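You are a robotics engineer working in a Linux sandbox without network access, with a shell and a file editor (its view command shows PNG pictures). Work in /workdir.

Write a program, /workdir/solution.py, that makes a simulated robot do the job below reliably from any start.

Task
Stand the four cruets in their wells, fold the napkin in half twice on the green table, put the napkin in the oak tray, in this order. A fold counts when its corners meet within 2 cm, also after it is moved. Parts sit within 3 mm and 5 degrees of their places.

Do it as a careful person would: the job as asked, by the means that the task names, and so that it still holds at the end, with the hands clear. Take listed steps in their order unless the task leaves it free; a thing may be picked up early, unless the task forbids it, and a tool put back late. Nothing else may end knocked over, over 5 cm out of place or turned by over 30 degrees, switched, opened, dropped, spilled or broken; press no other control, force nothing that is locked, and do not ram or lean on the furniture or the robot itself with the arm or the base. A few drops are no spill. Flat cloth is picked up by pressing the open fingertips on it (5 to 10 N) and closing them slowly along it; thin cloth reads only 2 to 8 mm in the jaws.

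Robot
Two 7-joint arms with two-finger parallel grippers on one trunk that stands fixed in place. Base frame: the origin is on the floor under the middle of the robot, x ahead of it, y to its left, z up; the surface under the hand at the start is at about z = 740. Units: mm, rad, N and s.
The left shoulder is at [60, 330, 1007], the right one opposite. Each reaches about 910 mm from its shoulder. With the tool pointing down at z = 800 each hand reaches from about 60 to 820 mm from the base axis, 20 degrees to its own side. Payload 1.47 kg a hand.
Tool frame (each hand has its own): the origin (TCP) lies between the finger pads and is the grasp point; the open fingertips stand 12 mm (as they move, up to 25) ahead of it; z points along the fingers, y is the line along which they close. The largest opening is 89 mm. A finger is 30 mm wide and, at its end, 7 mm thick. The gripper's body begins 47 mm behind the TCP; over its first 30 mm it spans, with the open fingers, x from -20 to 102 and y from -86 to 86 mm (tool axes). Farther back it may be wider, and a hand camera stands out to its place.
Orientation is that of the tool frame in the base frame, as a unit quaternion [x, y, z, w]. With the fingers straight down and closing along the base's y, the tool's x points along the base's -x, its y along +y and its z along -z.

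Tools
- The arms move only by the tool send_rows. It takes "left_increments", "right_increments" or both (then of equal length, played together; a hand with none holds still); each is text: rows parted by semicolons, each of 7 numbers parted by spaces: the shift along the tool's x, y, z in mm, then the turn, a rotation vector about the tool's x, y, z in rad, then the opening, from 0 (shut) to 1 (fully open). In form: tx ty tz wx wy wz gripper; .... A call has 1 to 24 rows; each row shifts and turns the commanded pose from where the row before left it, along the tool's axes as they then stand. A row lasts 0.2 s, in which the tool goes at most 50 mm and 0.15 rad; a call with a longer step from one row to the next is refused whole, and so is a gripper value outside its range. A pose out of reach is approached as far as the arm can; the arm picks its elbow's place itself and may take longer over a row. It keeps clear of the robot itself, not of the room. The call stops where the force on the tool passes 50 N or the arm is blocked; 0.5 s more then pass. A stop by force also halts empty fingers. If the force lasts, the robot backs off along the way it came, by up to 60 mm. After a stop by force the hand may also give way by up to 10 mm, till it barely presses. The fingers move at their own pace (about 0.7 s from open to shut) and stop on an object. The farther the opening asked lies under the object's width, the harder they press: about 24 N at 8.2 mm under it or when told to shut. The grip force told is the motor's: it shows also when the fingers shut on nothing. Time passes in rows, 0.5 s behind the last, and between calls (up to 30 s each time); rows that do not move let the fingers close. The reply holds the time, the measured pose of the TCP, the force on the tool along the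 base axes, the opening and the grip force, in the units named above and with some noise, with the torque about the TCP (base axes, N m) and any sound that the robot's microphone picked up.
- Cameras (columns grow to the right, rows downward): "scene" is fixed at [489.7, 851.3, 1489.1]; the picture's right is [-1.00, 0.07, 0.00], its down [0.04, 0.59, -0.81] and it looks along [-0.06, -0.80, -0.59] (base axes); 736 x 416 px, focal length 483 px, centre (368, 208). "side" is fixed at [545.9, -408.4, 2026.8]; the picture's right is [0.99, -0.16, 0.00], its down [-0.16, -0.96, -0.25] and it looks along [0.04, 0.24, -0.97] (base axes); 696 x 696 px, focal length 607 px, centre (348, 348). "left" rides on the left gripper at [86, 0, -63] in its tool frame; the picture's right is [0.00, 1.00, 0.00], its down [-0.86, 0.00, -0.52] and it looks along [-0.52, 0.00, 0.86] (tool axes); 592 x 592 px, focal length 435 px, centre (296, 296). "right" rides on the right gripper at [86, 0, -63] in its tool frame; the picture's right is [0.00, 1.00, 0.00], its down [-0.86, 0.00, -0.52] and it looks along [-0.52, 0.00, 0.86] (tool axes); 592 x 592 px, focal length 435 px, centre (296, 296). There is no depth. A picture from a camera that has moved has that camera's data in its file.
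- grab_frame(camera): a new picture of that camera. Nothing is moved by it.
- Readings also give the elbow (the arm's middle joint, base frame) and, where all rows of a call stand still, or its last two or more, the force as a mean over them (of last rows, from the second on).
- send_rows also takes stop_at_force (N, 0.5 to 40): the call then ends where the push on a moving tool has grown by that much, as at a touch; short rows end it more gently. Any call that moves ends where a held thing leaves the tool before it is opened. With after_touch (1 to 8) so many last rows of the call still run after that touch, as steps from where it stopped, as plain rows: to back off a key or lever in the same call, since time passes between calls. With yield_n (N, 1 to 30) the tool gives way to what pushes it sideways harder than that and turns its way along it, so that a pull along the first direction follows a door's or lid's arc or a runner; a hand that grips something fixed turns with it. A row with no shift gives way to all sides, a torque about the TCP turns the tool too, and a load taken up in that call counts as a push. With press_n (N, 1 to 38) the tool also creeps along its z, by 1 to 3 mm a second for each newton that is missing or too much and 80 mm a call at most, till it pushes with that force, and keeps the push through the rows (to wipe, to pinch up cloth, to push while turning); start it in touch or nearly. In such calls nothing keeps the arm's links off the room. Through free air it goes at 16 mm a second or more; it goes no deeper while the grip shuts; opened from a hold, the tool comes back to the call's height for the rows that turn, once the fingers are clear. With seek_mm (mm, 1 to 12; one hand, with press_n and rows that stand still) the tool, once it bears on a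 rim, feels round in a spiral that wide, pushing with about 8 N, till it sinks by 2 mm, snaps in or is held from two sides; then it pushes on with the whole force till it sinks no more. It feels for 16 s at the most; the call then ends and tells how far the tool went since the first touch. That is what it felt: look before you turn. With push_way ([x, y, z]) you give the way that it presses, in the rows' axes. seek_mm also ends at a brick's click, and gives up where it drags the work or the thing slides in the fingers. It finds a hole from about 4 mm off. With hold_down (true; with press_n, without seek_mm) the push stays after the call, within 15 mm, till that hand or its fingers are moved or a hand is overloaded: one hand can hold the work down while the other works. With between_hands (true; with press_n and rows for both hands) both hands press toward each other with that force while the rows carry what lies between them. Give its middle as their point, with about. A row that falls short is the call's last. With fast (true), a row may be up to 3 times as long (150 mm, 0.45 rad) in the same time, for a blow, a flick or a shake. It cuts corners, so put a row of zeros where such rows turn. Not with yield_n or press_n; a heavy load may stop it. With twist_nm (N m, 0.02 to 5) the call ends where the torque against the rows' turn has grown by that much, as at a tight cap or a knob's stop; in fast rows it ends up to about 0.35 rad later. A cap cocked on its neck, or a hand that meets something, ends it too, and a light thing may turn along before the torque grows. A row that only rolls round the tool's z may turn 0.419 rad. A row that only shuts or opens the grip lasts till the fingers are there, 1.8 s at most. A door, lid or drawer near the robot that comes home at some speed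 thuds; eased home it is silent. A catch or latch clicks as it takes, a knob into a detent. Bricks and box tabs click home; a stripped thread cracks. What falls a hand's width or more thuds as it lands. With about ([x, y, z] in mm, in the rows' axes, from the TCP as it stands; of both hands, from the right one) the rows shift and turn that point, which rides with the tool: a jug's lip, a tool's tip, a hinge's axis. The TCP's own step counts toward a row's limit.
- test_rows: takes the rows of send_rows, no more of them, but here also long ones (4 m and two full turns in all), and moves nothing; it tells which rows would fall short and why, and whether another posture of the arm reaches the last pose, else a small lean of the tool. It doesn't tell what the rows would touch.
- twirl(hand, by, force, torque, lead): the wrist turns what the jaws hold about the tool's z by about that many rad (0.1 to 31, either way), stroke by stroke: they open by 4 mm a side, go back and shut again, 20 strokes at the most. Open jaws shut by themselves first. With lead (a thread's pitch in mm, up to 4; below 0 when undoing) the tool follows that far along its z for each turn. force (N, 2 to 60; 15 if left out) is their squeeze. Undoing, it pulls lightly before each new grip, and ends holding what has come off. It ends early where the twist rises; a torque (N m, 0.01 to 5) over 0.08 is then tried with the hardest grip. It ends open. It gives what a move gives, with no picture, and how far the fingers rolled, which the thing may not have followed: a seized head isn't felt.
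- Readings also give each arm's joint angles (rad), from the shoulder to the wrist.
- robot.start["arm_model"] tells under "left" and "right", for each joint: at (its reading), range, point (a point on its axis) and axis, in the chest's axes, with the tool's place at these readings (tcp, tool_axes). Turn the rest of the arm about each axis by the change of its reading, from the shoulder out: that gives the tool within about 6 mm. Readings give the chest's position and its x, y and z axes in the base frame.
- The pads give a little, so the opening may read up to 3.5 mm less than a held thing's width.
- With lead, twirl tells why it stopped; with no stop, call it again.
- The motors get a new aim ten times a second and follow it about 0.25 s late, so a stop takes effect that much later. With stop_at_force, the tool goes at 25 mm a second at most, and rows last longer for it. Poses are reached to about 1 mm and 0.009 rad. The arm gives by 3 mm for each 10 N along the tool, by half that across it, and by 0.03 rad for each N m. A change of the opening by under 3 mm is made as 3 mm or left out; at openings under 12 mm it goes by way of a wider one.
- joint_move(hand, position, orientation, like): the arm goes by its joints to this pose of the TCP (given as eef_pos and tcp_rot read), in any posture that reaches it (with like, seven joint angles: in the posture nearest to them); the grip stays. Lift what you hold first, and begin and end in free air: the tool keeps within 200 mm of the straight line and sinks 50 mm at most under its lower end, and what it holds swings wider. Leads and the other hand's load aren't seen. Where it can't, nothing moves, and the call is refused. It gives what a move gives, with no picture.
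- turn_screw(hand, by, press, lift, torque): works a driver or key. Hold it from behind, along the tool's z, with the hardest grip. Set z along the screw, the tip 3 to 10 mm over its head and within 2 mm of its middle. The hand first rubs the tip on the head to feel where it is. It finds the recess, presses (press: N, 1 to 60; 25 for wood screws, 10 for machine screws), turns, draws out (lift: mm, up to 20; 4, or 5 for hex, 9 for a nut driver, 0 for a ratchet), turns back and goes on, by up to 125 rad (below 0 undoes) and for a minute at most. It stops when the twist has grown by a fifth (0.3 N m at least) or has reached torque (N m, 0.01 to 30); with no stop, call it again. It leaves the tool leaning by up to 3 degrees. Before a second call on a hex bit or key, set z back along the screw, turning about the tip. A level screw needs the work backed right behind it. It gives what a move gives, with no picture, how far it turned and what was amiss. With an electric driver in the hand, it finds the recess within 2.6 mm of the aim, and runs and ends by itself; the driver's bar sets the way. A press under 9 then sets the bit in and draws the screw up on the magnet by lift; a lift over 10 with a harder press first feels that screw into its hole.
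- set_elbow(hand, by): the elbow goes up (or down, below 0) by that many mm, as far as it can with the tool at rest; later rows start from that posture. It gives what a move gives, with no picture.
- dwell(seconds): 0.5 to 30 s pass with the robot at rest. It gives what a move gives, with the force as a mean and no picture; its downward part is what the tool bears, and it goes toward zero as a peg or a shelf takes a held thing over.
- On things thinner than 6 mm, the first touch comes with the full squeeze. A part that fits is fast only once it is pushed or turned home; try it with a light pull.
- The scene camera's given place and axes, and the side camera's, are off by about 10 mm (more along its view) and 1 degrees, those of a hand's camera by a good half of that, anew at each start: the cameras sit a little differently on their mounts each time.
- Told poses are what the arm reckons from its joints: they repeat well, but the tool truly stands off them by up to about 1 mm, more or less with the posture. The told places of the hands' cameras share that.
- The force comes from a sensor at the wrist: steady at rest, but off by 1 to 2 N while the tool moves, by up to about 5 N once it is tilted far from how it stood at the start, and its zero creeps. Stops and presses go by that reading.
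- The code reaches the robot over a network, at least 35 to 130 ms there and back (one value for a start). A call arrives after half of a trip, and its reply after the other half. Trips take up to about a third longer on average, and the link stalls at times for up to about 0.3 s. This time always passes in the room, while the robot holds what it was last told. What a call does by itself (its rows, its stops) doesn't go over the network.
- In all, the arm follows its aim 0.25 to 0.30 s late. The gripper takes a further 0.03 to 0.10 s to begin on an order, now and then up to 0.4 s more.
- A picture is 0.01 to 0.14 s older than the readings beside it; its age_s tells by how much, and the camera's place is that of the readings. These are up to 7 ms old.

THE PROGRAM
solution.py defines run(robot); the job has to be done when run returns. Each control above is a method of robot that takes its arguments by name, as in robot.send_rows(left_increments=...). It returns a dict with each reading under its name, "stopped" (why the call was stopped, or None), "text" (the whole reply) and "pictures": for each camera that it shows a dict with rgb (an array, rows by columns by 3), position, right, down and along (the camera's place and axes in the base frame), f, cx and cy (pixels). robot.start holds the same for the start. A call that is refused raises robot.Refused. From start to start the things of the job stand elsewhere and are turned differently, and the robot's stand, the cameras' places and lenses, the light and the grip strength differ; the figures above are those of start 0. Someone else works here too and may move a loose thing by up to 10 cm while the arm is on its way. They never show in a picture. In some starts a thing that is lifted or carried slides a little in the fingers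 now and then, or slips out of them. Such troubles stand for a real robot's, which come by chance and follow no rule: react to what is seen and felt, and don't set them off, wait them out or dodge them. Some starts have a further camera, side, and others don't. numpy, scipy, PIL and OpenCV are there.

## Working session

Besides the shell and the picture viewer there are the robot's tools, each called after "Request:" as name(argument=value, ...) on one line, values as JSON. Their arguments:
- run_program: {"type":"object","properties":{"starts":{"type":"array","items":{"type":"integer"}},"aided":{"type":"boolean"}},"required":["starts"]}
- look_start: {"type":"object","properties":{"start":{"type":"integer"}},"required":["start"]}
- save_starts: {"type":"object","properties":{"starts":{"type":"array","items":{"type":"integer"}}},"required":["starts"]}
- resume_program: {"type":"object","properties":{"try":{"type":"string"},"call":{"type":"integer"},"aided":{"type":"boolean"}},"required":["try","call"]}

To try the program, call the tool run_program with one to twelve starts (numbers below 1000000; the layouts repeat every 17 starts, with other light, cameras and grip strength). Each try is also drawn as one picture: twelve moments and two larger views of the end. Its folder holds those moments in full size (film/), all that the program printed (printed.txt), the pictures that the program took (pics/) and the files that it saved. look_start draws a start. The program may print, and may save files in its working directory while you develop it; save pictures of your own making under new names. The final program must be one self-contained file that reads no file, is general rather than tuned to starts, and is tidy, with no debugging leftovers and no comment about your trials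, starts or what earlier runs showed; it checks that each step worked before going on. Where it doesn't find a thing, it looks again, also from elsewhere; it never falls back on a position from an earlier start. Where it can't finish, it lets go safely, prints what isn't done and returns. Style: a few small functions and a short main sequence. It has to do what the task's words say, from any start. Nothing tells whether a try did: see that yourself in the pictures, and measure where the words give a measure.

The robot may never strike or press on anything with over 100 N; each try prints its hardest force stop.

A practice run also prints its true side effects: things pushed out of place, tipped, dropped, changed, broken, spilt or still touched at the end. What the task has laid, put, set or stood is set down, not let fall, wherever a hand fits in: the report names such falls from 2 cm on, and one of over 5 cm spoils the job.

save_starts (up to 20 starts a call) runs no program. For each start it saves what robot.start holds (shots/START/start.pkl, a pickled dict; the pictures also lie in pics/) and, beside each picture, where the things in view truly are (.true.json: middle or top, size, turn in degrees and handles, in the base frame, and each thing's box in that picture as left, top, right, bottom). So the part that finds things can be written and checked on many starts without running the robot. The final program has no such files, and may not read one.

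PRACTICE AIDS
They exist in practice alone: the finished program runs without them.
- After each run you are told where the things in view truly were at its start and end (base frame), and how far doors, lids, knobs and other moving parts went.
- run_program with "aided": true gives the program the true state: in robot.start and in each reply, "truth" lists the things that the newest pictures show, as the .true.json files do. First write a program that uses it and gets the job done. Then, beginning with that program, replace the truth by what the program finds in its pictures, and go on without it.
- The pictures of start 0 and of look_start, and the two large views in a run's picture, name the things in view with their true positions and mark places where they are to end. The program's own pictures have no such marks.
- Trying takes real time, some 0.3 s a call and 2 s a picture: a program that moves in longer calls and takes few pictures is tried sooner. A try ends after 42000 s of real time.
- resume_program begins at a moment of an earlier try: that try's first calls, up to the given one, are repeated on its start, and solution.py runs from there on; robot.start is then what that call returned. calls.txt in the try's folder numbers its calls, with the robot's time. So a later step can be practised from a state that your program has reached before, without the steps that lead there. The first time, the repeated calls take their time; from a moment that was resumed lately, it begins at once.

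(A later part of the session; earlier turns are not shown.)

```bash
cd /workdir; ls; ls src dev tools; wc -l src/*; cat src/a_core.py
```

```text
__pycache__
dev
pics
runs
shots
solution.py
src
start0
tools
v
dev:
base.py
c1.py
clear.py
e1.py
e2.py
e3.py
e4.py
e5.py
e6.py
e7.py
e8.py
kin.py
lib.py
log.py
t_bad.py
t_cal.py
t_col.py
t_det.py
t_det2.py
t_end.py
t_hand.py
t_hold.py
t_left.py
t_nap.py
t_nap0.py
t_ov.py
t_ov2.py
t_ov3.py
t_prof.py
t_prof2.py
t_prof3.py
t_tuck.py
wellfit.py

src:
a_core.py
b_view.py
c_tray.py
d_cruet.py
e_cloth.py
f_cruet_steps.py
g_cloth_steps.py

tools:
build.sh
crop.py
held.py
lay.py
mont.py
nth.sh
pics.py
res.sh
spots.py
summ.py
  204 src/a_core.py
   75 src/b_view.py
  116 src/c_tray.py
  101 src/d_cruet.py
   27 src/e_cloth.py
  261 src/f_cruet_steps.py
  161 src/g_cloth_steps.py
  945 total
"""Stand four cruets in their wells, fold the napkin in half twice and lay it in the tray."""
from dataclasses import dataclass, field, replace

import cv2
import numpy as np
from scipy.optimize import least_squares
from scipy.spatial.transform import Rotation as Rot

LEFT, RIGHT = "left", "right"
SIDE = {LEFT: 1, RIGHT: -1}
OTHER = {LEFT: RIGHT, RIGHT: LEFT}
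SHOULDER = {LEFT: np.array([60.0, 330.0]), RIGHT: np.array([60.0, -330.0])}
REACH = 685.0           # from the shoulder, with the fingers pointing down
OPEN = 88.9
TABLE = 740.0
ALOFT = TABLE + 175     # at this height a hand and its load clear all that stands on the table
PARK = {LEFT: ((380, 560, 1020), 90, 0), RIGHT: ((500, -230, 1080), -90, 90)}      # place, yaw, tuck
UP = np.array([0.0, 0.0, 1.0])
norm = np.linalg.norm

TRAY_SIZE = 320.0, 240.0
RIM, FLOOR = TABLE + 24, TABLE + 8      # top of the tray; floor of its wells and of its compartment
WELLS_AHEAD = 120.0                     # of the tray's middle
COMPARTMENT_AHEAD = -36.0
NAPKIN = 340.0


@dataclass(frozen=True)
class Cruet:
    name: str
    colour: str
    radius: float
    shoulder: float     # height up to which it has that radius
    top: float          # radius of its cap or cork
    height: float
    well: float         # place of its well in the row

    @property
    def shaker(self):
        return self.name.endswith("shaker")


CRUETS = (Cruet("salt shaker", "white", 14.0, 58.0, 10.0, 62.0, 97.0),
          Cruet("pepper shaker", "black", 17.0, 62.0, 13.0, 66.0, 42.0),
          Cruet("vinegar cruet", "red", 20.5, 49.5, 9.1, 90.5, -19.0),
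          Cruet("oil cruet", "yellow", 24.0, 49.5, 9.1, 90.5, -87.0))


@dataclass
class Scene:
    """What has been seen of the things of the job."""
    tray: np.ndarray = None                     # x, y, yaw
    feet: dict = field(default_factory=dict)    # of the cruets that wait their turn
    decoys: list = field(default_factory=list)  # places where a cruet was looked for in vain
    table: object = None                        # a view of the table between the arms
    napkin: np.ndarray = None                   # corners of its outline


class Failed(Exception):
    """A step could not be finished."""


# ---------------------------------------------------------------- geometry (mm, degrees)

def unit(heading):
    return np.array([np.cos(np.radians(heading)), np.sin(np.radians(heading)), 0.0])


def heading_of(vector):
    return np.degrees(np.arctan2(vector[1], vector[0]))


def wrap(angle):
    return (angle + 180) % 360 - 180


def at(point, z):
    return np.array([point[0], point[1], z], float)


def down(yaw, lean=0.0, toward=0.0):
    """Fingers down, the camera on the side opposite to yaw, the tips leaning toward a heading."""
    tilt = Rot.from_rotvec(unit(toward - 90) * np.radians(lean))
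    return tilt * Rot.from_euler("z", yaw, degrees=True) * Rot.from_quat([0, 1, 0, 0])


def tip(gap):
    """How far the fingertips stand ahead of the TCP at an opening."""
    return np.sqrt(55 ** 2 - (gap / 2 - 9) ** 2) - 30


# ---------------------------------------------------------------- motion

class Bot:
    """The robot with its newest readings; moves are given as poses in the base frame."""

    def __init__(self, robot):
        self.robot = robot
        self.now = dict(robot.start)
        self.asked = {hand: min(OPEN, self.gap(hand)) for hand in SIDE}
        self.mount = {hand: np.zeros(6) for hand in SIDE}

    def pos(self, hand):
        return np.array(self.now[hand + "_eef_pos"], float)

    def rot(self, hand):
        return Rot.from_quat(self.now[hand + "_tcp_rot"])

    def gap(self, hand):
        return self.now[hand + "_finger_gap"]

    def call(self, tool, **args):
        reply = getattr(self.robot, tool)(**args)
        self.now.update(reply)
        return reply.get("stopped")

    def look(self, hand):
        self.call("grab_frame", camera=hand)
        return View(self.now["pictures"][hand], self.mount[hand])

    def play(self, paths, **options):
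        """Run {hand: [(position, rotation, opening), ...]}; gives why it was stopped, or None."""
        last = {hand: (self.pos(hand), self.rot(hand)) for hand in paths}
        for first in range(0, len(next(iter(paths.values()))), 24):
            args = {}
            for hand, path in paths.items():
                rows = []
                for pos, rot, gap in path[first:first + 24]:
                    back = last[hand][1].inv()
                    row = [*back.apply(pos - last[hand][0]), *(back * rot).as_rotvec(), gap / OPEN]
                    rows.append(" ".join(f"{value:.4f}" for value in row))
                    last[hand], self.asked[hand] = (pos, rot), gap
                args[hand + "_increments"] = ";".join(rows)
            stopped = self.call("send_rows", **args, **options)
            if stopped:
                return stopped
        return None

    def line(self, goals, step=35.0, **options):
        """Go straight to {hand: (position, rotation, opening)}; None leaves a part as it is."""
        legs, rows = {}, 1
        for hand, (pos, rot, gap) in goals.items():
            shift = np.zeros(3) if pos is None else pos - self.pos(hand)
            turn = np.zeros(3) if rot is None else (rot * self.rot(hand).inv()).as_rotvec()
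            legs[hand] = shift, turn, self.asked[hand] if gap is None else gap
            rows = max(rows, int(np.ceil(max(norm(shift) / step, norm(turn) / 0.13))))
        return self.play({hand: [(self.pos(hand) + shift * t, Rot.from_rotvec(turn * t) * self.rot(hand), gap)
                                 for t in np.arange(1, rows + 1) / rows]
                          for hand, (shift, turn, gap) in legs.items()}, **options)

    def go(self, hand, pos=None, rot=None, gap=None, **options):
        return self.line({hand: (pos, rot, gap)}, **options)

    def grip(self, hands, gaps, **options):
        return self.play({hand: [(self.pos(hand), self.rot(hand), gap) for gap in gaps] for hand in hands}, **options)

    def arm(self, hand, joints):
        """The TCP, the tool's axes and the elbow at these joint angles."""
        model = self.robot.start["arm_model"][hand]
        turn, shift, points = np.eye(3), np.array(self.robot.start["chest position"], float), []
        for point, axis, angle in zip(model["point"], model["axis"], np.subtract(joints, model["at"])):
            points.append(turn @ point + shift)
            turn = turn @ cv2.Rodrigues(np.multiply(axis, angle / norm(axis)))[0]
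            shift = points[-1] - turn @ point
        return turn @ model["tcp"] + shift, turn @ np.transpose(model["tool_axes"]), points[3]

    def posture(self, hand, pos, rot, tuck):
        """Joint angles for a pose, with the elbow tucked in by that much toward the other arm."""
        bearing = heading_of(pos[:2] - SHOULDER[hand])
        inward = unit(bearing - 90 * SIDE[hand])[:2]
        roll = wrap(SIDE[hand] * (heading_of(rot.apply([1, 0, 0])) - bearing))
        usual = np.array([np.radians(-SIDE[hand] * bearing) + tuck / 150, 0.5, -tuck / 150, 1.8, 0, 1, np.radians(roll)])

        def misfit(joints):
            tcp, axes, elbow = self.arm(hand, joints)
            return np.r_[tcp - pos, 300 * cv2.Rodrigues(rot.as_matrix() @ axes.T)[0].ravel(),
                         0.05 * ((elbow[:2] - SHOULDER[hand]) @ inward - tuck), joints - usual]
        lowest = np.where((np.arange(7) == 1) & (tuck != 0), 0.05, -np.inf)
        joints = least_squares(misfit, usual, bounds=(lowest, np.inf), max_nfev=40).x
        return np.radians(wrap(np.degrees(joints)))

    def swing(self, hand, pos, rot, tuck=0.0):
        """Go by the joints, above all that stands on the table; in short legs, which keep near the straight line."""
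        if self.pos(hand)[2] < ALOFT - 15:
            self.go(hand, at(self.pos(hand), ALOFT))
        way = self.pos(hand), np.array(pos, float)
        postures = np.array(self.now[hand + "_joint angles"]), self.posture(hand, way[1], rot, tuck)
        count = int(np.abs(postures[1] - postures[0])[:6].max() / 0.5) + 2
        for leg, (point, like) in enumerate(zip(np.linspace(*way, count)[1:], np.linspace(*postures, count)[1:]), 2):
            turned = rot if leg == count else down(heading_of(-self.arm(hand, like)[1][:, 0]))
            if self.call("joint_move", hand=hand, position=point.tolist(), orientation=turned.as_quat().tolist(),
                         like=like.tolist()):
                raise Failed(f"the {hand} arm met something on its way")

    def park(self, hand):
        """Get this hand out of the other one's way."""
        pos, yaw, tuck = PARK[hand]
        if SIDE[hand] * (self.pos(hand)[1] - pos[1]) < -10 or self.pos(hand)[2] < ALOFT - 15:
            self.swing(hand, pos, down(yaw), tuck)

    def look_from(self, hand, pos, yaw, tuck=0.0):
        self.park(OTHER[hand])
        self.swing(hand, pos, down(yaw), tuck)
        return self.look(hand)
```

```bash
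cd /workdir; cat src/b_view.py src/c_tray.py
```

```text
# ---------------------------------------------------------------- seeing

class View:
    """A picture of a hand's camera. mount corrects the camera's told place (mm) and axes (mrad)."""

    def __init__(self, picture, mount):
        self.picture, self.mount = picture, mount
        self.told = np.array([picture["right"], picture["down"], picture["along"]], float)
        self.centre = np.array([picture["cx"], picture["cy"]]) - 0.5
        self.image = np.log(cv2.GaussianBlur(np.asarray(picture["rgb"], np.float32), (0, 0), 0.9) + 10)

    @property
    def eye(self):
        return self.picture["position"] + self.mount[:3] @ self.told

    @property
    def axes(self):
        return cv2.Rodrigues(self.mount[3:] / 1000)[0] @ self.told

    def pixels(self, points):
        seen = (points - self.eye) @ self.axes.T
        return self.centre + self.picture["f"] * seen[..., :2] / np.maximum(seen[..., 2:], 1)

    def cast(self, pixels, z):
        """Where the rays through these pixels meet the height z."""
        rays = (pixels - self.centre) / self.picture["f"] @ self.axes[:2] + self.axes[2]
        return self.eye + rays * ((z - self.eye[2]) / rays[..., 2])[..., None]

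    def grain(self, points):
        """The size of a pixel at these points."""
        return norm(points - self.eye, axis=-1, keepdims=True) / self.picture["f"]

    def colours(self, points):
        """Log of red, green and blue at these points; nan outside of the picture."""
        pixels = self.pixels(points).astype(np.float32).reshape(-1, 2)
        padded = np.resize(pixels, (len(pixels) // 1000 + 1, 1000, 2))
        found = cv2.remap(self.image, padded, None, cv2.INTER_LINEAR, borderValue=(np.nan,) * 3)
        return found.reshape(-1, 3)[:len(pixels)].reshape(points.shape)

    def contrast(self, points, normals, width):
        """How much the colour changes across an outline, between width before and behind it."""
        change = self.colours(points + normals * width) - self.colours(points - normals * width)
        return np.nan_to_num(norm(change, axis=-1))

    def edges(self, points, normals, reach):
        """The pixel and the strength of the clearest edge within reach pixels of each point."""
        steps = np.arange(-reach, reach + 0.1, 0.25)[:, None, None]
        normals = normals * self.grain(points)
        strength = self.contrast(points + normals * steps, normals, 1.0)
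        best = np.argmax(strength * (1 - 0.3 * (steps[..., 0] / reach) ** 2), axis=0)
        inside = (best > 0) & (best < len(steps) - 1)
        return self.pixels(points + normals * steps[best, 0]), strength[best, np.arange(len(best))] * inside


def fit(views, outline, guess, spread, reaches=(6, 3, 2)):
    """Move outline(view, values) -> (points, normals) onto the edges in the views.

    spread tells how far each value may be off. Gives the values and the share of the outline that was seen."""
    values = np.array(guess, float)
    for reach in reaches:
        found = [view.edges(*outline(view, values), reach) for view in views]

        def misses(trial):
            parts = []
            for view, (pixels, _) in zip(views, found):
                points, normals = outline(view, trial)
                parts.append(np.sum((view.cast(pixels, points[:, 2]) - points) * normals / view.grain(points), axis=1))
            return np.concatenate(parts)
        strength = np.concatenate([strength for _, strength in found])
        weight = np.clip(strength / 0.2, 0, 1)
        values = least_squares(lambda trial: np.r_[weight * np.arcsinh(misses(trial) * 2), (trial - guess) / spread],
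                               values, loss="cauchy", max_nfev=12).x
    return values, np.mean((np.abs(misses(values)) < 1.2) & (strength > 0.05))


def grid(centre, half, step):
    """Points of a level square around a point, as rows (along x) by columns (along y)."""
    steps = np.arange(-half, half + step / 2, step)
    return centre + np.stack(np.broadcast_arrays(steps[:, None], steps, 0.0), axis=-1)


def circle(count):
    return np.array([unit(angle) for angle in np.arange(count) * 360 / count])


def on_tray(tray, ahead, left, z):
    """A point given from the middle of the tray (x, y, yaw), whose wells lie ahead."""
    return at(tray, z) + unit(tray[2]) * ahead + unit(tray[2] + 90) * left


def well_of(tray, cruet):
    return on_tray(tray, WELLS_AHEAD, cruet.well, RIM)


def ground_at(tray, point):
    """The height of what a thing at this point stands on."""
    offset = at(point, 0) - at(tray, 0)
    inside = all(abs(offset @ unit(tray[2] + 90 * side)) < TRAY_SIZE[side] / 2 for side in (0, 1))
    return FLOOR if inside else TABLE


def rims(tray, cruets=CRUETS, count=48):
    ring = circle(count)
    return (np.concatenate([well_of(tray, cruet) + ring * (cruet.radius + 1) for cruet in cruets]),
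            np.tile(ring, (len(cruets), 1)))


def darkest_inside(view, points, normals, half, step):
    """The shift that puts an outline around something darker, and how well it does."""
    shifts = grid(np.zeros(3), half, step).reshape(-1, 1, 3)
    inside, outside = (view.colours(points + shifts + normals * side * 2).mean(axis=-1) for side in (-1, 1))
    score = np.nan_to_num(np.clip(outside - inside, -0.25, 0.25)).mean(axis=1)
    return shifts[score.argmax(), 0], score.max()


def spot_rectangle(view, feature, size, z, yaws):
    """The rectangle in which feature(colours) stands out most from its border: how much, and (x, y, yaw)."""
    points, patch = grid(at(view.cast(view.centre, z), z), 450, 5.0), grid(np.zeros(3), 280, 5.0)
    values, best = np.nan_to_num(feature(view.colours(points))), (-np.inf,)
    for yaw in yaws:
        out = np.maximum(abs(patch @ unit(yaw)) - size[0] / 2, abs(patch @ unit(yaw + 90)) - size[1] / 2)
        inner, border = out < 0, (out > 5) & (out < 35)
        score = cv2.filter2D(values, -1, inner / inner.sum() - border / border.sum(), borderType=cv2.BORDER_CONSTANT)
        best = max(best, (score.max(), *points.reshape(-1, 3)[score.argmax()][:2], yaw))
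    return best[0], np.array(best[1:])


def tray_outline(view, tray):
    """The tray's edges against the table: the foot of the sides that face the camera, the top of the others."""
    parts = []
    for side in range(4):
        out, along = unit(tray[2] + 90 * side), unit(tray[2] + 90 * side + 90)
        middle = at(tray, RIM) + out * TRAY_SIZE[side % 2] / 2
        middle[2] = TABLE if (view.eye - middle) @ out > 0 else RIM
        points = middle + np.outer(np.linspace(-0.45, 0.45, 30) * TRAY_SIZE[1 - side % 2], along)
        parts.append((points, np.tile(out, (30, 1))))
    return np.concatenate(parts, axis=1)


def spot_tray(view, yaw=None):
    """The tray as (x, y, yaw), or None. Its empty wells tell which way it lies, unless a former yaw does."""
    def wood(colours):
        return np.clip((colours[..., 0] - colours[..., 1]) / 0.25 - 0.4, -1, 1)
    score, tray = spot_rectangle(view, wood, TRAY_SIZE, RIM, np.arange(-90, 90, 3) + (yaw or 0))
    if score < 0.8:
        return None
    tray = fit([view], tray_outline, tray, np.array([8, 8, 3]), (12, 6, 3))[0]
    if yaw is not None:
        return tray
    guesses = tray, tray + [0, 0, 180]
    matches = [darkest_inside(view, *rims(guess, count=16), 24, 2) for guess in guesses]
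    choice = np.argmax([score for _, score in matches])
    return guesses[choice] + matches[choice][0] if matches[choice][1] > 0.06 else None


def calibrate(views, sightings, outline, guess):
    """Fit the values of an outline and the camera's place on its hand together; None if they do not fit.

    sightings are (view, point as that view shows it, function of the values that gives the point)."""
    mount, count = views[0].mount, len(guess)
    start, spread = np.r_[guess, mount], np.r_[np.full(count, 15), 6, 6, 9, 8, 8, 8]
    pixels = [view.pixels(point) for view, point, _ in sightings]

    def misses(values):
        mount[:] = values[count:]
        parts = [view.cast(pixel, point[2]) - where(values) for (view, point, where), pixel in zip(sightings, pixels)]
        return np.r_[np.ravel(parts) / 2, (values - start) / spread]

    def mounted(view, values):
        mount[:] = values[count:]
        return outline(view, values)
    values, share = fit(views, mounted, least_squares(misses, start, loss="soft_l1").x, spread, (10, 6, 3, 2))
    mount[:] = (values if share > 0.65 else start)[count:]
    return values[:count] if share > 0.65 else None


def fit_tray(views, tray):
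    """The tray's exact place from several views of its empty wells; this also calibrates the camera."""
    sightings = [(view, well_of(tray, cruet) + darkest_inside(view, *rims(tray, [cruet]), 28, 1)[0],
                  lambda values, cruet=cruet: well_of(values, cruet))
                 for view in views if view.eye[2] > RIM + 180 for cruet in CRUETS]
    return calibrate(views, sightings, lambda _, values: rims(values), tray)


def fit_well(view, tray, cruet):
    """The tray, shifted so that this cruet's well lies where the view shows it. None if it is not near."""
    shift, darkness = darkest_inside(view, *rims(tray, [cruet]), 16, 1)
    tray, share = fit([view], lambda _, values: rims(values, [cruet], 90), tray + shift, np.array([3, 3, 0.001]))
    return tray if darkness > 0.08 and share > 0.6 else None
```

```bash
cd /workdir; cat src/d_cruet.py src/e_cloth.py
```

```text
def around(view, feet, radius, height, angle):
    """Points on upright cylinders that stand at feet, by the angle from the camera's side; and their normals."""
    toward = view.eye - feet
    angle = np.arctan2(toward[..., 1:2], toward[..., :1]) + np.radians(angle)
    normals = np.stack([np.cos(angle), np.sin(angle), 0 * angle], axis=-1)
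    return feet[..., None, :] + normals * np.reshape(radius, (-1, 1)) + UP * np.reshape(height, (-1, 1)), normals


def silhouette(view, cruet, feet, count=10):
    """The edges that a standing cruet shows: foot, sides, top and the rim of a shaker's cap."""
    front, whole = np.linspace(-70, 70, count), np.arange(2 * count) * 180 / count
    graze = np.degrees(np.arccos(min(0.9, cruet.radius / np.median(norm((view.eye - feet)[..., :2], axis=-1)))))
    parts = [(cruet.radius, 2.0, front), (cruet.top, cruet.height, whole)]
    parts += [(cruet.radius, np.linspace(8, cruet.shoulder, count), angle) for angle in (-graze, graze)]
    if cruet.shaker:
        parts += [(cruet.radius, cruet.shoulder, whole * 0.75 - 128), (cruet.radius, cruet.shoulder - 8, front)]
    else:
        parts += [(cruet.radius, cruet.shoulder, side * np.linspace(95, 120, count // 3)) for side in (-1, 1)]
    return around(view, feet, *np.concatenate([np.broadcast_arrays(*part) for part in parts], axis=1))


def outlined(view, cruet, feet):
    """The share of this cruet's edges that the picture shows, for each of the places."""
    points, normals = silhouette(view, cruet, feet, 6)
    width, tangents = 1.6 * np.maximum(1, view.grain(points)), np.gradient(points, axis=-2)
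    across = view.contrast(points, normals, width)
    along = view.contrast(points, tangents / norm(tangents, axis=-1, keepdims=True), width)
    in_view = np.maximum(np.sum(across > 0, axis=-1), 0.8 * across.shape[-1])
    return np.tanh(np.maximum(across - along, 0) / 0.15).sum(axis=-1) / in_view


def coloured(view, cruet, feet):
    """How well the colours fit this cruet at each of the places, from 0 to 1. Backlit, white looks grey."""
    def colours(radius, height, angle):
        return view.colours(around(view, feet, radius, height, angle)[0])
    body = np.median(colours(cruet.radius, np.repeat([10, 22, 34], 3), np.tile([-40, 0, 40], 3)), axis=-2)
    light = np.mean(body - np.median(colours(cruet.radius + 12, 0, np.linspace(-100, 100, 9)), axis=-2), axis=-1)
    glint = colours(cruet.radius - 2, cruet.height - 2, np.linspace(-90, 90, 13)).mean(axis=-1).max(axis=-1)
    red, yellow = body[:, 0] - body[:, 1], body[:, 1] - body[:, 2]
    shaker = [0.45 - red, 0.45 - yellow, glint - np.median(view.image) + 0.3]
    margins = {"white": [light + 0.6, *shaker], "black": [-light, *shaker],
               "red": [red - 0.02, 0.5 - yellow], "yellow": [yellow - 0.25, 0.45 - red]}[cruet.colour]
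    return np.nan_to_num(np.clip(np.min(margins, axis=0) / 0.2, 0, 1))


def likeness(view, cruet, feet):
    """How much the picture looks like this cruet standing at each of the places, from 0 to 1."""
    score = np.zeros(len(feet))
    likely = view.contrast(*around(view, feet, cruet.top + 1, cruet.height, np.arange(8) * 45), 5).mean(axis=-1) > 0.1
    if likely.any():
        score[likely] = outlined(view, cruet, feet[likely]) * coloured(view, cruet, feet[likely])
    return score


def spot_cruet(views, cruet, feet):
    """The foot of a cruet that stands at or near one of these places. None if it is not seen."""
    score = np.mean([likeness(view, cruet, feet) for view in views], axis=0)
    if not len(feet) or score.max() < 0.56 - 0.06 * len(views):
        return None
    return fit(views, lambda view, foot: silhouette(view, cruet, foot), feet[score.argmax()], np.array([4, 4, 0.01]))[0]


def fit_cruets(views, places):
    """Calibrate a camera on the cruets that all of its views show; tells whether that worked."""
    found = {cruet: [spot_cruet([view], cruet, places) for view in views] for cruet in CRUETS}
    found = [(cruet, feet) for cruet, feet in found.items()
             if all(foot is not None for foot in feet) and np.ptp(feet, axis=0).max() < 50]
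    if len(found) < 2:
        return False
    sightings = [(view, foot, lambda values, i=i: at(values[2 * i:], TABLE))
                 for i, (_, feet) in enumerate(found) for view, foot in zip(views, feet)]

    def outline(view, values):
        parts = [silhouette(view, cruet, at(values[2 * i:], TABLE)) for i, (cruet, _) in enumerate(found)]
        return np.concatenate(parts, axis=1)
    return calibrate(views, sightings, outline, np.ravel([np.mean(feet, axis=0)[:2] for _, feet in found])) is not None


def fit_foot(view, cruet, foot, spread):
    return fit([view], lambda _, values: silhouette(view, cruet, values, 14), foot, np.array(spread), (10, 5, 3))[0]


def fit_sunk(view, cruet, foot):
    """The foot of a held cruet that may have slid down in the fingers."""
    feet, front = foot - UP * np.arange(-3.0, 36)[:, None], np.linspace(-45, 45, 9)
    body = view.colours(around(view, foot, cruet.radius, 8, front)[0])
    inside, outside = (norm(view.colours(around(view, feet, cruet.radius + side, 2, front)[0]) - body, axis=-1)
                       for side in (-1.5, 1.5))
    score = outlined(view, cruet, feet) + np.mean(np.minimum(outside, 0.4) - np.minimum(inside, 0.4), axis=-1)
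    return fit([view], lambda _, values: silhouette(view, cruet, values, 14), feet[score.argmax()],
               np.array([0.03, 0.03, 3]), (4, 3))[0]


def stands_in(view, cruet, well, tolerance):
    """Whether what shows above the well is this cruet, upright and sunk to the floor."""
    sunk = RIM - FLOOR - 2
    feet = grid(at(well, FLOOR + sunk), 14, 1.0).reshape(-1, 3)
    score = outlined(view, replace(cruet, shoulder=cruet.shoulder - sunk, height=cruet.height - sunk), feet)
    return score.max() > 0.45 and norm((feet[score.argmax()] - well)[:2]) < tolerance


def cloth_outline(corners, z):
    """Points along the sides of a four-cornered piece of cloth, and their normals."""
    corners = np.c_[np.reshape(corners, (4, 2)), np.full(4, z)]
    sides = np.roll(corners, -1, axis=0) - corners
    points = corners[:, None] + sides[:, None] * np.linspace(0.04, 0.96, 30)[:, None]
    return points.reshape(-1, 3), np.repeat(np.cross(sides, UP) / norm(sides, axis=1, keepdims=True), 30, axis=0)


def spot_cloth(view, size, z):
    """Corners (far right, far left, near left, near right) of blue cloth of about this size, or None;
    and the share of the straight lines between them that its edges follow."""
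    def blue(colours):
        return np.clip(1.3 * colours[..., 2] - colours[..., 1] - 0.3 * np.median(view.image[..., 2]), -0.4, 0.3)
    score, (*middle, yaw) = spot_rectangle(view, blue, size, z, np.arange(-45, 45, 3))
    if score < 0.12:
        return None, 0.0
    guess = [middle + (unit(yaw) * size[0] * ahead + unit(yaw + 90) * size[1] * left)[:2] / 2
             for ahead, left in ((1, -1), (1, 1), (-1, 1), (-1, -1))]
    corners, share = fit([view], lambda _, values: cloth_outline(values, z), np.ravel(guess), 12.0, (14, 8, 4, 3))
    return np.c_[corners.reshape(4, 2), np.full(4, z)], share


def lengths(corners):
    """Of the far, left, near and right side."""
    return norm(np.roll(corners, -1, axis=0) - corners, axis=1)
```

```bash
cd /workdir; cat src/f_cruet_steps.py
```

```text
# ---------------------------------------------------------------- the cruets

GRASP = 50.0            # height of the grip above a cruet's foot
WELL_TUCK = 130.0       # keeps the right elbow off the wall behind the tray
TRAY_LOOKOUTS = PARK[RIGHT][0], (560, -130, 1100), (450, -60, 1120)
CRUET_LOOKOUTS = ((LEFT, (500, 100, 1120), 90), (LEFT, (500, 400, 1100), 270), (LEFT, (330, 180, 1120), 90),
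                  (RIGHT, (500, 100, 1120), -90), (RIGHT, *PARK[RIGHT]))


def find_tray(bot, scene):
    """Look for the tray from high up; gives the view that shows it."""
    known = scene.tray is not None
    for pos in ([on_tray(scene.tray, 70, 100, 1080)] if known else []) + list(TRAY_LOOKOUTS):
        view = bot.look_from(RIGHT, pos, -90, PARK[RIGHT][2])
        tray = spot_tray(view, scene.tray[2] if known else None)
        if tray is not None:
            scene.tray = tray
            return view
    raise Failed("the tray is not to be seen")


def measure_tray(bot, scene):
    """Circle the empty wells with the right hand's camera."""
    for _ in range(3):
        find_tray(bot, scene)
        yaw, views = scene.tray[2], []
        bot.swing(RIGHT, on_tray(scene.tray, WELLS_AHEAD, 30, 930), down(yaw - 90), WELL_TUCK)
        for ahead, left, z, turn in ((0, 30, 930, -90), (-30, 0, 930, -180), (0, -30, 930, -260), (0, 30, 840, -260),
                                     (0, 0, 840, -175), (0, 0, 840, -90)):
            bot.go(RIGHT, on_tray(scene.tray, WELLS_AHEAD + ahead, left, z), down(yaw + turn))
            views.append(bot.look(RIGHT))
        tray = fit_tray(views, scene.tray)
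        if tray is not None:
            scene.tray = tray
            return
    raise Failed("the wells are not to be made out")


def places(scene, cruet, centre, half):
    """Where near centre this cruet may stand: on the table, off the leaflet behind the tray and off the others."""
    feet = grid(centre, half, 3.0).reshape(-1, 3)
    ahead, left = (feet[:, :2] - scene.tray[:2]).T
    free = (ahead > -200) & (left > -130) & ((ahead < 190) | (left > 380)) & (distance(LEFT, feet) < 1100)
    for other in scene.decoys + [foot for which, foot in scene.feet.items() if which != cruet]:
        free &= norm((feet - other)[:, :2], axis=1) > 25
    return feet[free]


def note_cruet(scene, cruet, views, centre, half):
    """Look for a cruet near centre; gives its foot, which the scene keeps, or None."""
    foot = spot_cruet(views, cruet, places(scene, cruet, centre, half))
    if foot is not None:
        foot = scene.feet[cruet] = at(foot, ground_at(scene.tray, foot))
    return foot


def survey_cruets(bot, scene):
    """See the cruets from both sides with the left hand's camera, which calibrates it too."""
    views = [bot.look_from(*lookout) for lookout in CRUET_LOOKOUTS[:2]]
    middle = at(np.mean([view.eye for view in views], axis=0), TABLE)
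    fit_cruets(views, places(scene, None, middle, 330))
    for cruet in reversed(CRUETS):
        note_cruet(scene, cruet, views, middle, 330)
    scene.table = views[0]


def find_cruet(bot, scene, cruet):
    for lookout in CRUET_LOOKOUTS:
        if cruet not in scene.feet:
            view = bot.look_from(*lookout)
            note_cruet(scene, cruet, [view], at(view.cast(view.centre, TABLE), TABLE), 330)
    if cruet not in scene.feet:
        raise Failed(f"the {cruet.name} is not to be seen standing anywhere")


def distance(hand, points):
    return norm(points[..., :2] - SHOULDER[hand], axis=-1)


def grasp_rotation(hand, foot, cruet, others):
    """Fingers and camera clear of the other cruets; leaning outward where the arm is at full stretch."""
    bearing, beyond = heading_of(foot[:2] - SHOULDER[hand]), distance(hand, foot) - REACH
    rolls = np.arange(-40, 41, 10) if beyond > 0 else np.arange(-130, 101, 10)

    def room(points):
        return min([norm((foot + point - other)[:2]) for point in points for other in others] + [75])

    def cost(yaw):
        fingers = room([unit(yaw + side) * (cruet.radius + out) for side in (-90, 90) for out in (0, 30)])
        camera = room([-unit(yaw) * out for out in (40, 80)])
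        return abs(wrap(yaw - (bearing + 180 if hand == LEFT else 270))) / 90 - fingers / 5 - min(camera, 50) / 20
    yaw = min(bearing + 180 + SIDE[hand] * rolls, key=cost)
    return down(yaw, beyond / 3 + 8 if beyond > 0 else 0, yaw + 180)


def holds(bot, hand, cruet):
    return abs(bot.gap(hand) - 2 * cruet.radius + 0.5) < 2.5


def foot_held(bot, hand, hold):
    return bot.pos(hand) + bot.rot(hand).apply(hold)


def approach(bot, scene, cruet, hand):
    """Bring the open hand over the cruet; tells whether it stands where it was last seen."""
    foot = scene.feet.pop(cruet)
    rot = grasp_rotation(hand, foot, cruet, scene.feet.values())
    bot.park(OTHER[hand])
    bot.swing(hand, at(foot, ALOFT + 15), rot, np.interp(foot[1], [-150, 100], [WELL_TUCK, 60]) * (hand == RIGHT))
    for height, half in ((122, 50), (250, 130)):
        bot.go(hand, foot + UP * height, rot, 2 * cruet.radius + 26)
        seen = note_cruet(scene, cruet, [bot.look(hand)], foot, half)
        if seen is not None:
            return norm(seen - foot) < 20
    scene.decoys.append(foot)
    return False


def take(bot, scene, cruet, hand):
    """Grip the cruet under the hand; gives its foot in the tool's frame, or None."""
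    width = 2 * cruet.radius
    bot.go(hand, scene.feet[cruet] + UP * 115)
    if not bot.go(hand, scene.feet[cruet] + UP * GRASP, stop_at_force=6):
        note_cruet(scene, cruet, [bot.look(hand)], scene.feet[cruet], 12)
        bot.go(hand, scene.feet[cruet] + UP * GRASP)
        bot.grip([hand], [width + 4, 0])
        if holds(bot, hand, cruet):
            foot = fit_foot(bot.look(hand), cruet, scene.feet.pop(cruet), [3, 3, 0.01])
            return bot.rot(hand).inv().apply(foot - bot.pos(hand))
        bot.grip([hand], [width + 26])
    bot.go(hand, at(bot.pos(hand), ALOFT))
    return None


def secure(bot, hand, cruet, hold):
    """Whether the cruet is still squeezed and has not slid far."""
    if not holds(bot, hand, cruet) or bot.now[hand + "_grasp_force"] < 10:
        return False
    foot = foot_held(bot, hand, hold)
    return foot[2] - fit_sunk(bot.look(hand), cruet, foot)[2] < 10


def carry(bot, scene, cruet, hand, hold, goal, rot):
    """Take the held cruet to above a point, as low as the other things allow; tells whether that went well."""
    start = bot.pos(hand)
    way = np.linspace(start, goal, 50)[:, :2]
    crowded = any(norm(way - other[:2], axis=1).min() < 75 for other in scene.feet.values())
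    z = ALOFT if crowded or ground_at(scene.tray, start) > TABLE else start[2] + 40
    if bot.go(hand, start + UP * 25) or not secure(bot, hand, cruet, hold):
        return False
    return not (bot.go(hand, at(start, z)) or bot.go(hand, at(goal, z), rot, step=30)) and secure(bot, hand, cruet, hold)


def set_down(bot, scene, cruet, hand, hold):
    """Lower the cruet until it stands, and let go of it."""
    foot = foot_held(bot, hand, hold)
    scene.feet[cruet] = at(foot, ground_at(scene.tray, foot))
    if bot.gap(hand) > cruet.radius:
        bot.go(hand, bot.pos(hand) + scene.feet[cruet] - foot - UP * 6, stop_at_force=4, step=4)
    bot.grip([hand], [2 * cruet.radius + 24])
    bot.go(hand, at(bot.pos(hand), ALOFT))


def relay_spot(scene, foot):
    """An even, free place that both hands reach, not far from foot."""
    spots = grid(np.array([450, 300, TABLE]), 200, 10.0).reshape(-1, 3)
    spots = spots[(distance(RIGHT, spots) < REACH - 15) & (distance(LEFT, spots) > 280)]
    rings = np.concatenate([circle(12) * radius for radius in (10, 25, 45)])
    uneven = np.nan_to_num(scene.table.colours(spots[:, None] + rings).std(axis=1).max(axis=1), nan=1)
    crowding = sum(np.maximum(0, 90 - norm(spots - other, axis=1)) for other in scene.feet.values())
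    return spots[np.argmin(norm(spots - foot, axis=1) + 3000 * uneven + 100 * crowding)]


def relay(bot, scene, cruet, hold):
    """The left hand sets its cruet down where the right hand reaches it."""
    foot = foot_held(bot, LEFT, hold)
    spot = relay_spot(scene, foot)
    turn = Rot.from_euler("z", heading_of(spot[:2] - SHOULDER[LEFT]) - heading_of(foot[:2] - SHOULDER[LEFT]), degrees=True)
    carry(bot, scene, cruet, LEFT, hold, spot + turn.apply(bot.pos(LEFT) - foot), turn * bot.rot(LEFT))
    set_down(bot, scene, cruet, LEFT, hold)


def sink(bot, well, hold, feel):
    """Lower the held cruet into the well; tells whether it reached the floor. With feel, it may search on the rim."""
    def above_floor():
        return foot_held(bot, RIGHT, hold)[2] - FLOOR
    rot, lead = bot.rot(RIGHT), bot.rot(RIGHT).apply(hold)
    for _ in range(2):
        bot.go(RIGHT, well - lead + UP * 14, rot)
    bot.go(RIGHT, at(well, FLOOR - 8) - lead, rot, stop_at_force=5, step=3)
    if above_floor() > 3:
        bot.grip([RIGHT], [0] * 8, press_n=10)
    if above_floor() > 4 and feel:
        bot.grip([RIGHT], [0] * 3, press_n=10, seek_mm=6)
    return above_floor() < 4


def seat(bot, scene, cruet, hold):
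    """From beside the tray, look at the well and at the held cruet and put one in the other; tells whether it is in."""
    for attempt in range(4):
        rot = down(scene.tray[2] - 90)
        if ground_at(scene.tray, bot.pos(RIGHT)) == TABLE or bot.pos(RIGHT)[2] > ALOFT + 50:
            bot.swing(RIGHT, on_tray(scene.tray, WELLS_AHEAD, 260, ALOFT), rot, WELL_TUCK)
        bot.go(RIGHT, at(bot.pos(RIGHT), ALOFT))
        if bot.go(RIGHT, at(well_of(scene.tray, cruet), ALOFT), rot) or not holds(bot, RIGHT, cruet):
            return False
        view = bot.look(RIGHT)
        tray = fit_well(view, scene.tray, cruet)
        if tray is None:
            find_tray(bot, scene)
            continue
        slid = bot.rot(RIGHT).inv().apply(fit_sunk(view, cruet, foot_held(bot, RIGHT, hold)) - bot.pos(RIGHT))
        scene.tray = tray
        if sink(bot, well_of(tray, cruet), slid, attempt > 0):
            return True
    raise Failed(f"the {cruet.name} does not go into its well")


def insert(bot, scene, cruet, hold):
    """The right hand stands its cruet in the well; tells whether it is seen to stand there."""
    beside, rot = on_tray(scene.tray, WELLS_AHEAD, 260, TABLE), down(scene.tray[2] - 90)
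    if not (carry(bot, scene, cruet, RIGHT, hold, beside, rot) and seat(bot, scene, cruet, hold)):
        set_down(bot, scene, cruet, RIGHT, hold)
        return False
    foot = at(foot_held(bot, RIGHT, hold), FLOOR)
    bot.grip([RIGHT], [2 * cruet.radius + 16])
    bot.go(RIGHT, at(bot.pos(RIGHT), ALOFT))
    if stands_in(bot.look(RIGHT), cruet, foot, 6):
        return True
    scene.feet[cruet] = foot
    return False


def stand_cruet(bot, scene, cruet):
    for _ in range(12):
        find_cruet(bot, scene, cruet)
        hand = RIGHT if distance(RIGHT, scene.feet[cruet]) <= REACH else LEFT
        hold = take(bot, scene, cruet, hand) if approach(bot, scene, cruet, hand) else None
        if hold is not None and hand == LEFT:
            relay(bot, scene, cruet, hold)
        elif hold is not None and insert(bot, scene, cruet, hold):
            return
    raise Failed(f"the {cruet.name} could not be brought to its well")


def stand_cruets(bot, scene):
    measure_tray(bot, scene)
    survey_cruets(bot, scene)
    waiting = CRUETS
    for _ in range(3):
        for cruet in waiting:
            stand_cruet(bot, scene, cruet)
        bot.grip([RIGHT], [OPEN])
        view = find_tray(bot, scene)
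        waiting = [cruet for cruet in CRUETS if not stands_in(view, cruet, well_of(scene.tray, cruet), 9)]
        if not waiting:
            return
        scene.feet = {cruet: at(well_of(scene.tray, cruet), FLOOR) for cruet in waiting}
    raise Failed(f"the {waiting[0].name} does not stay in its well")
```

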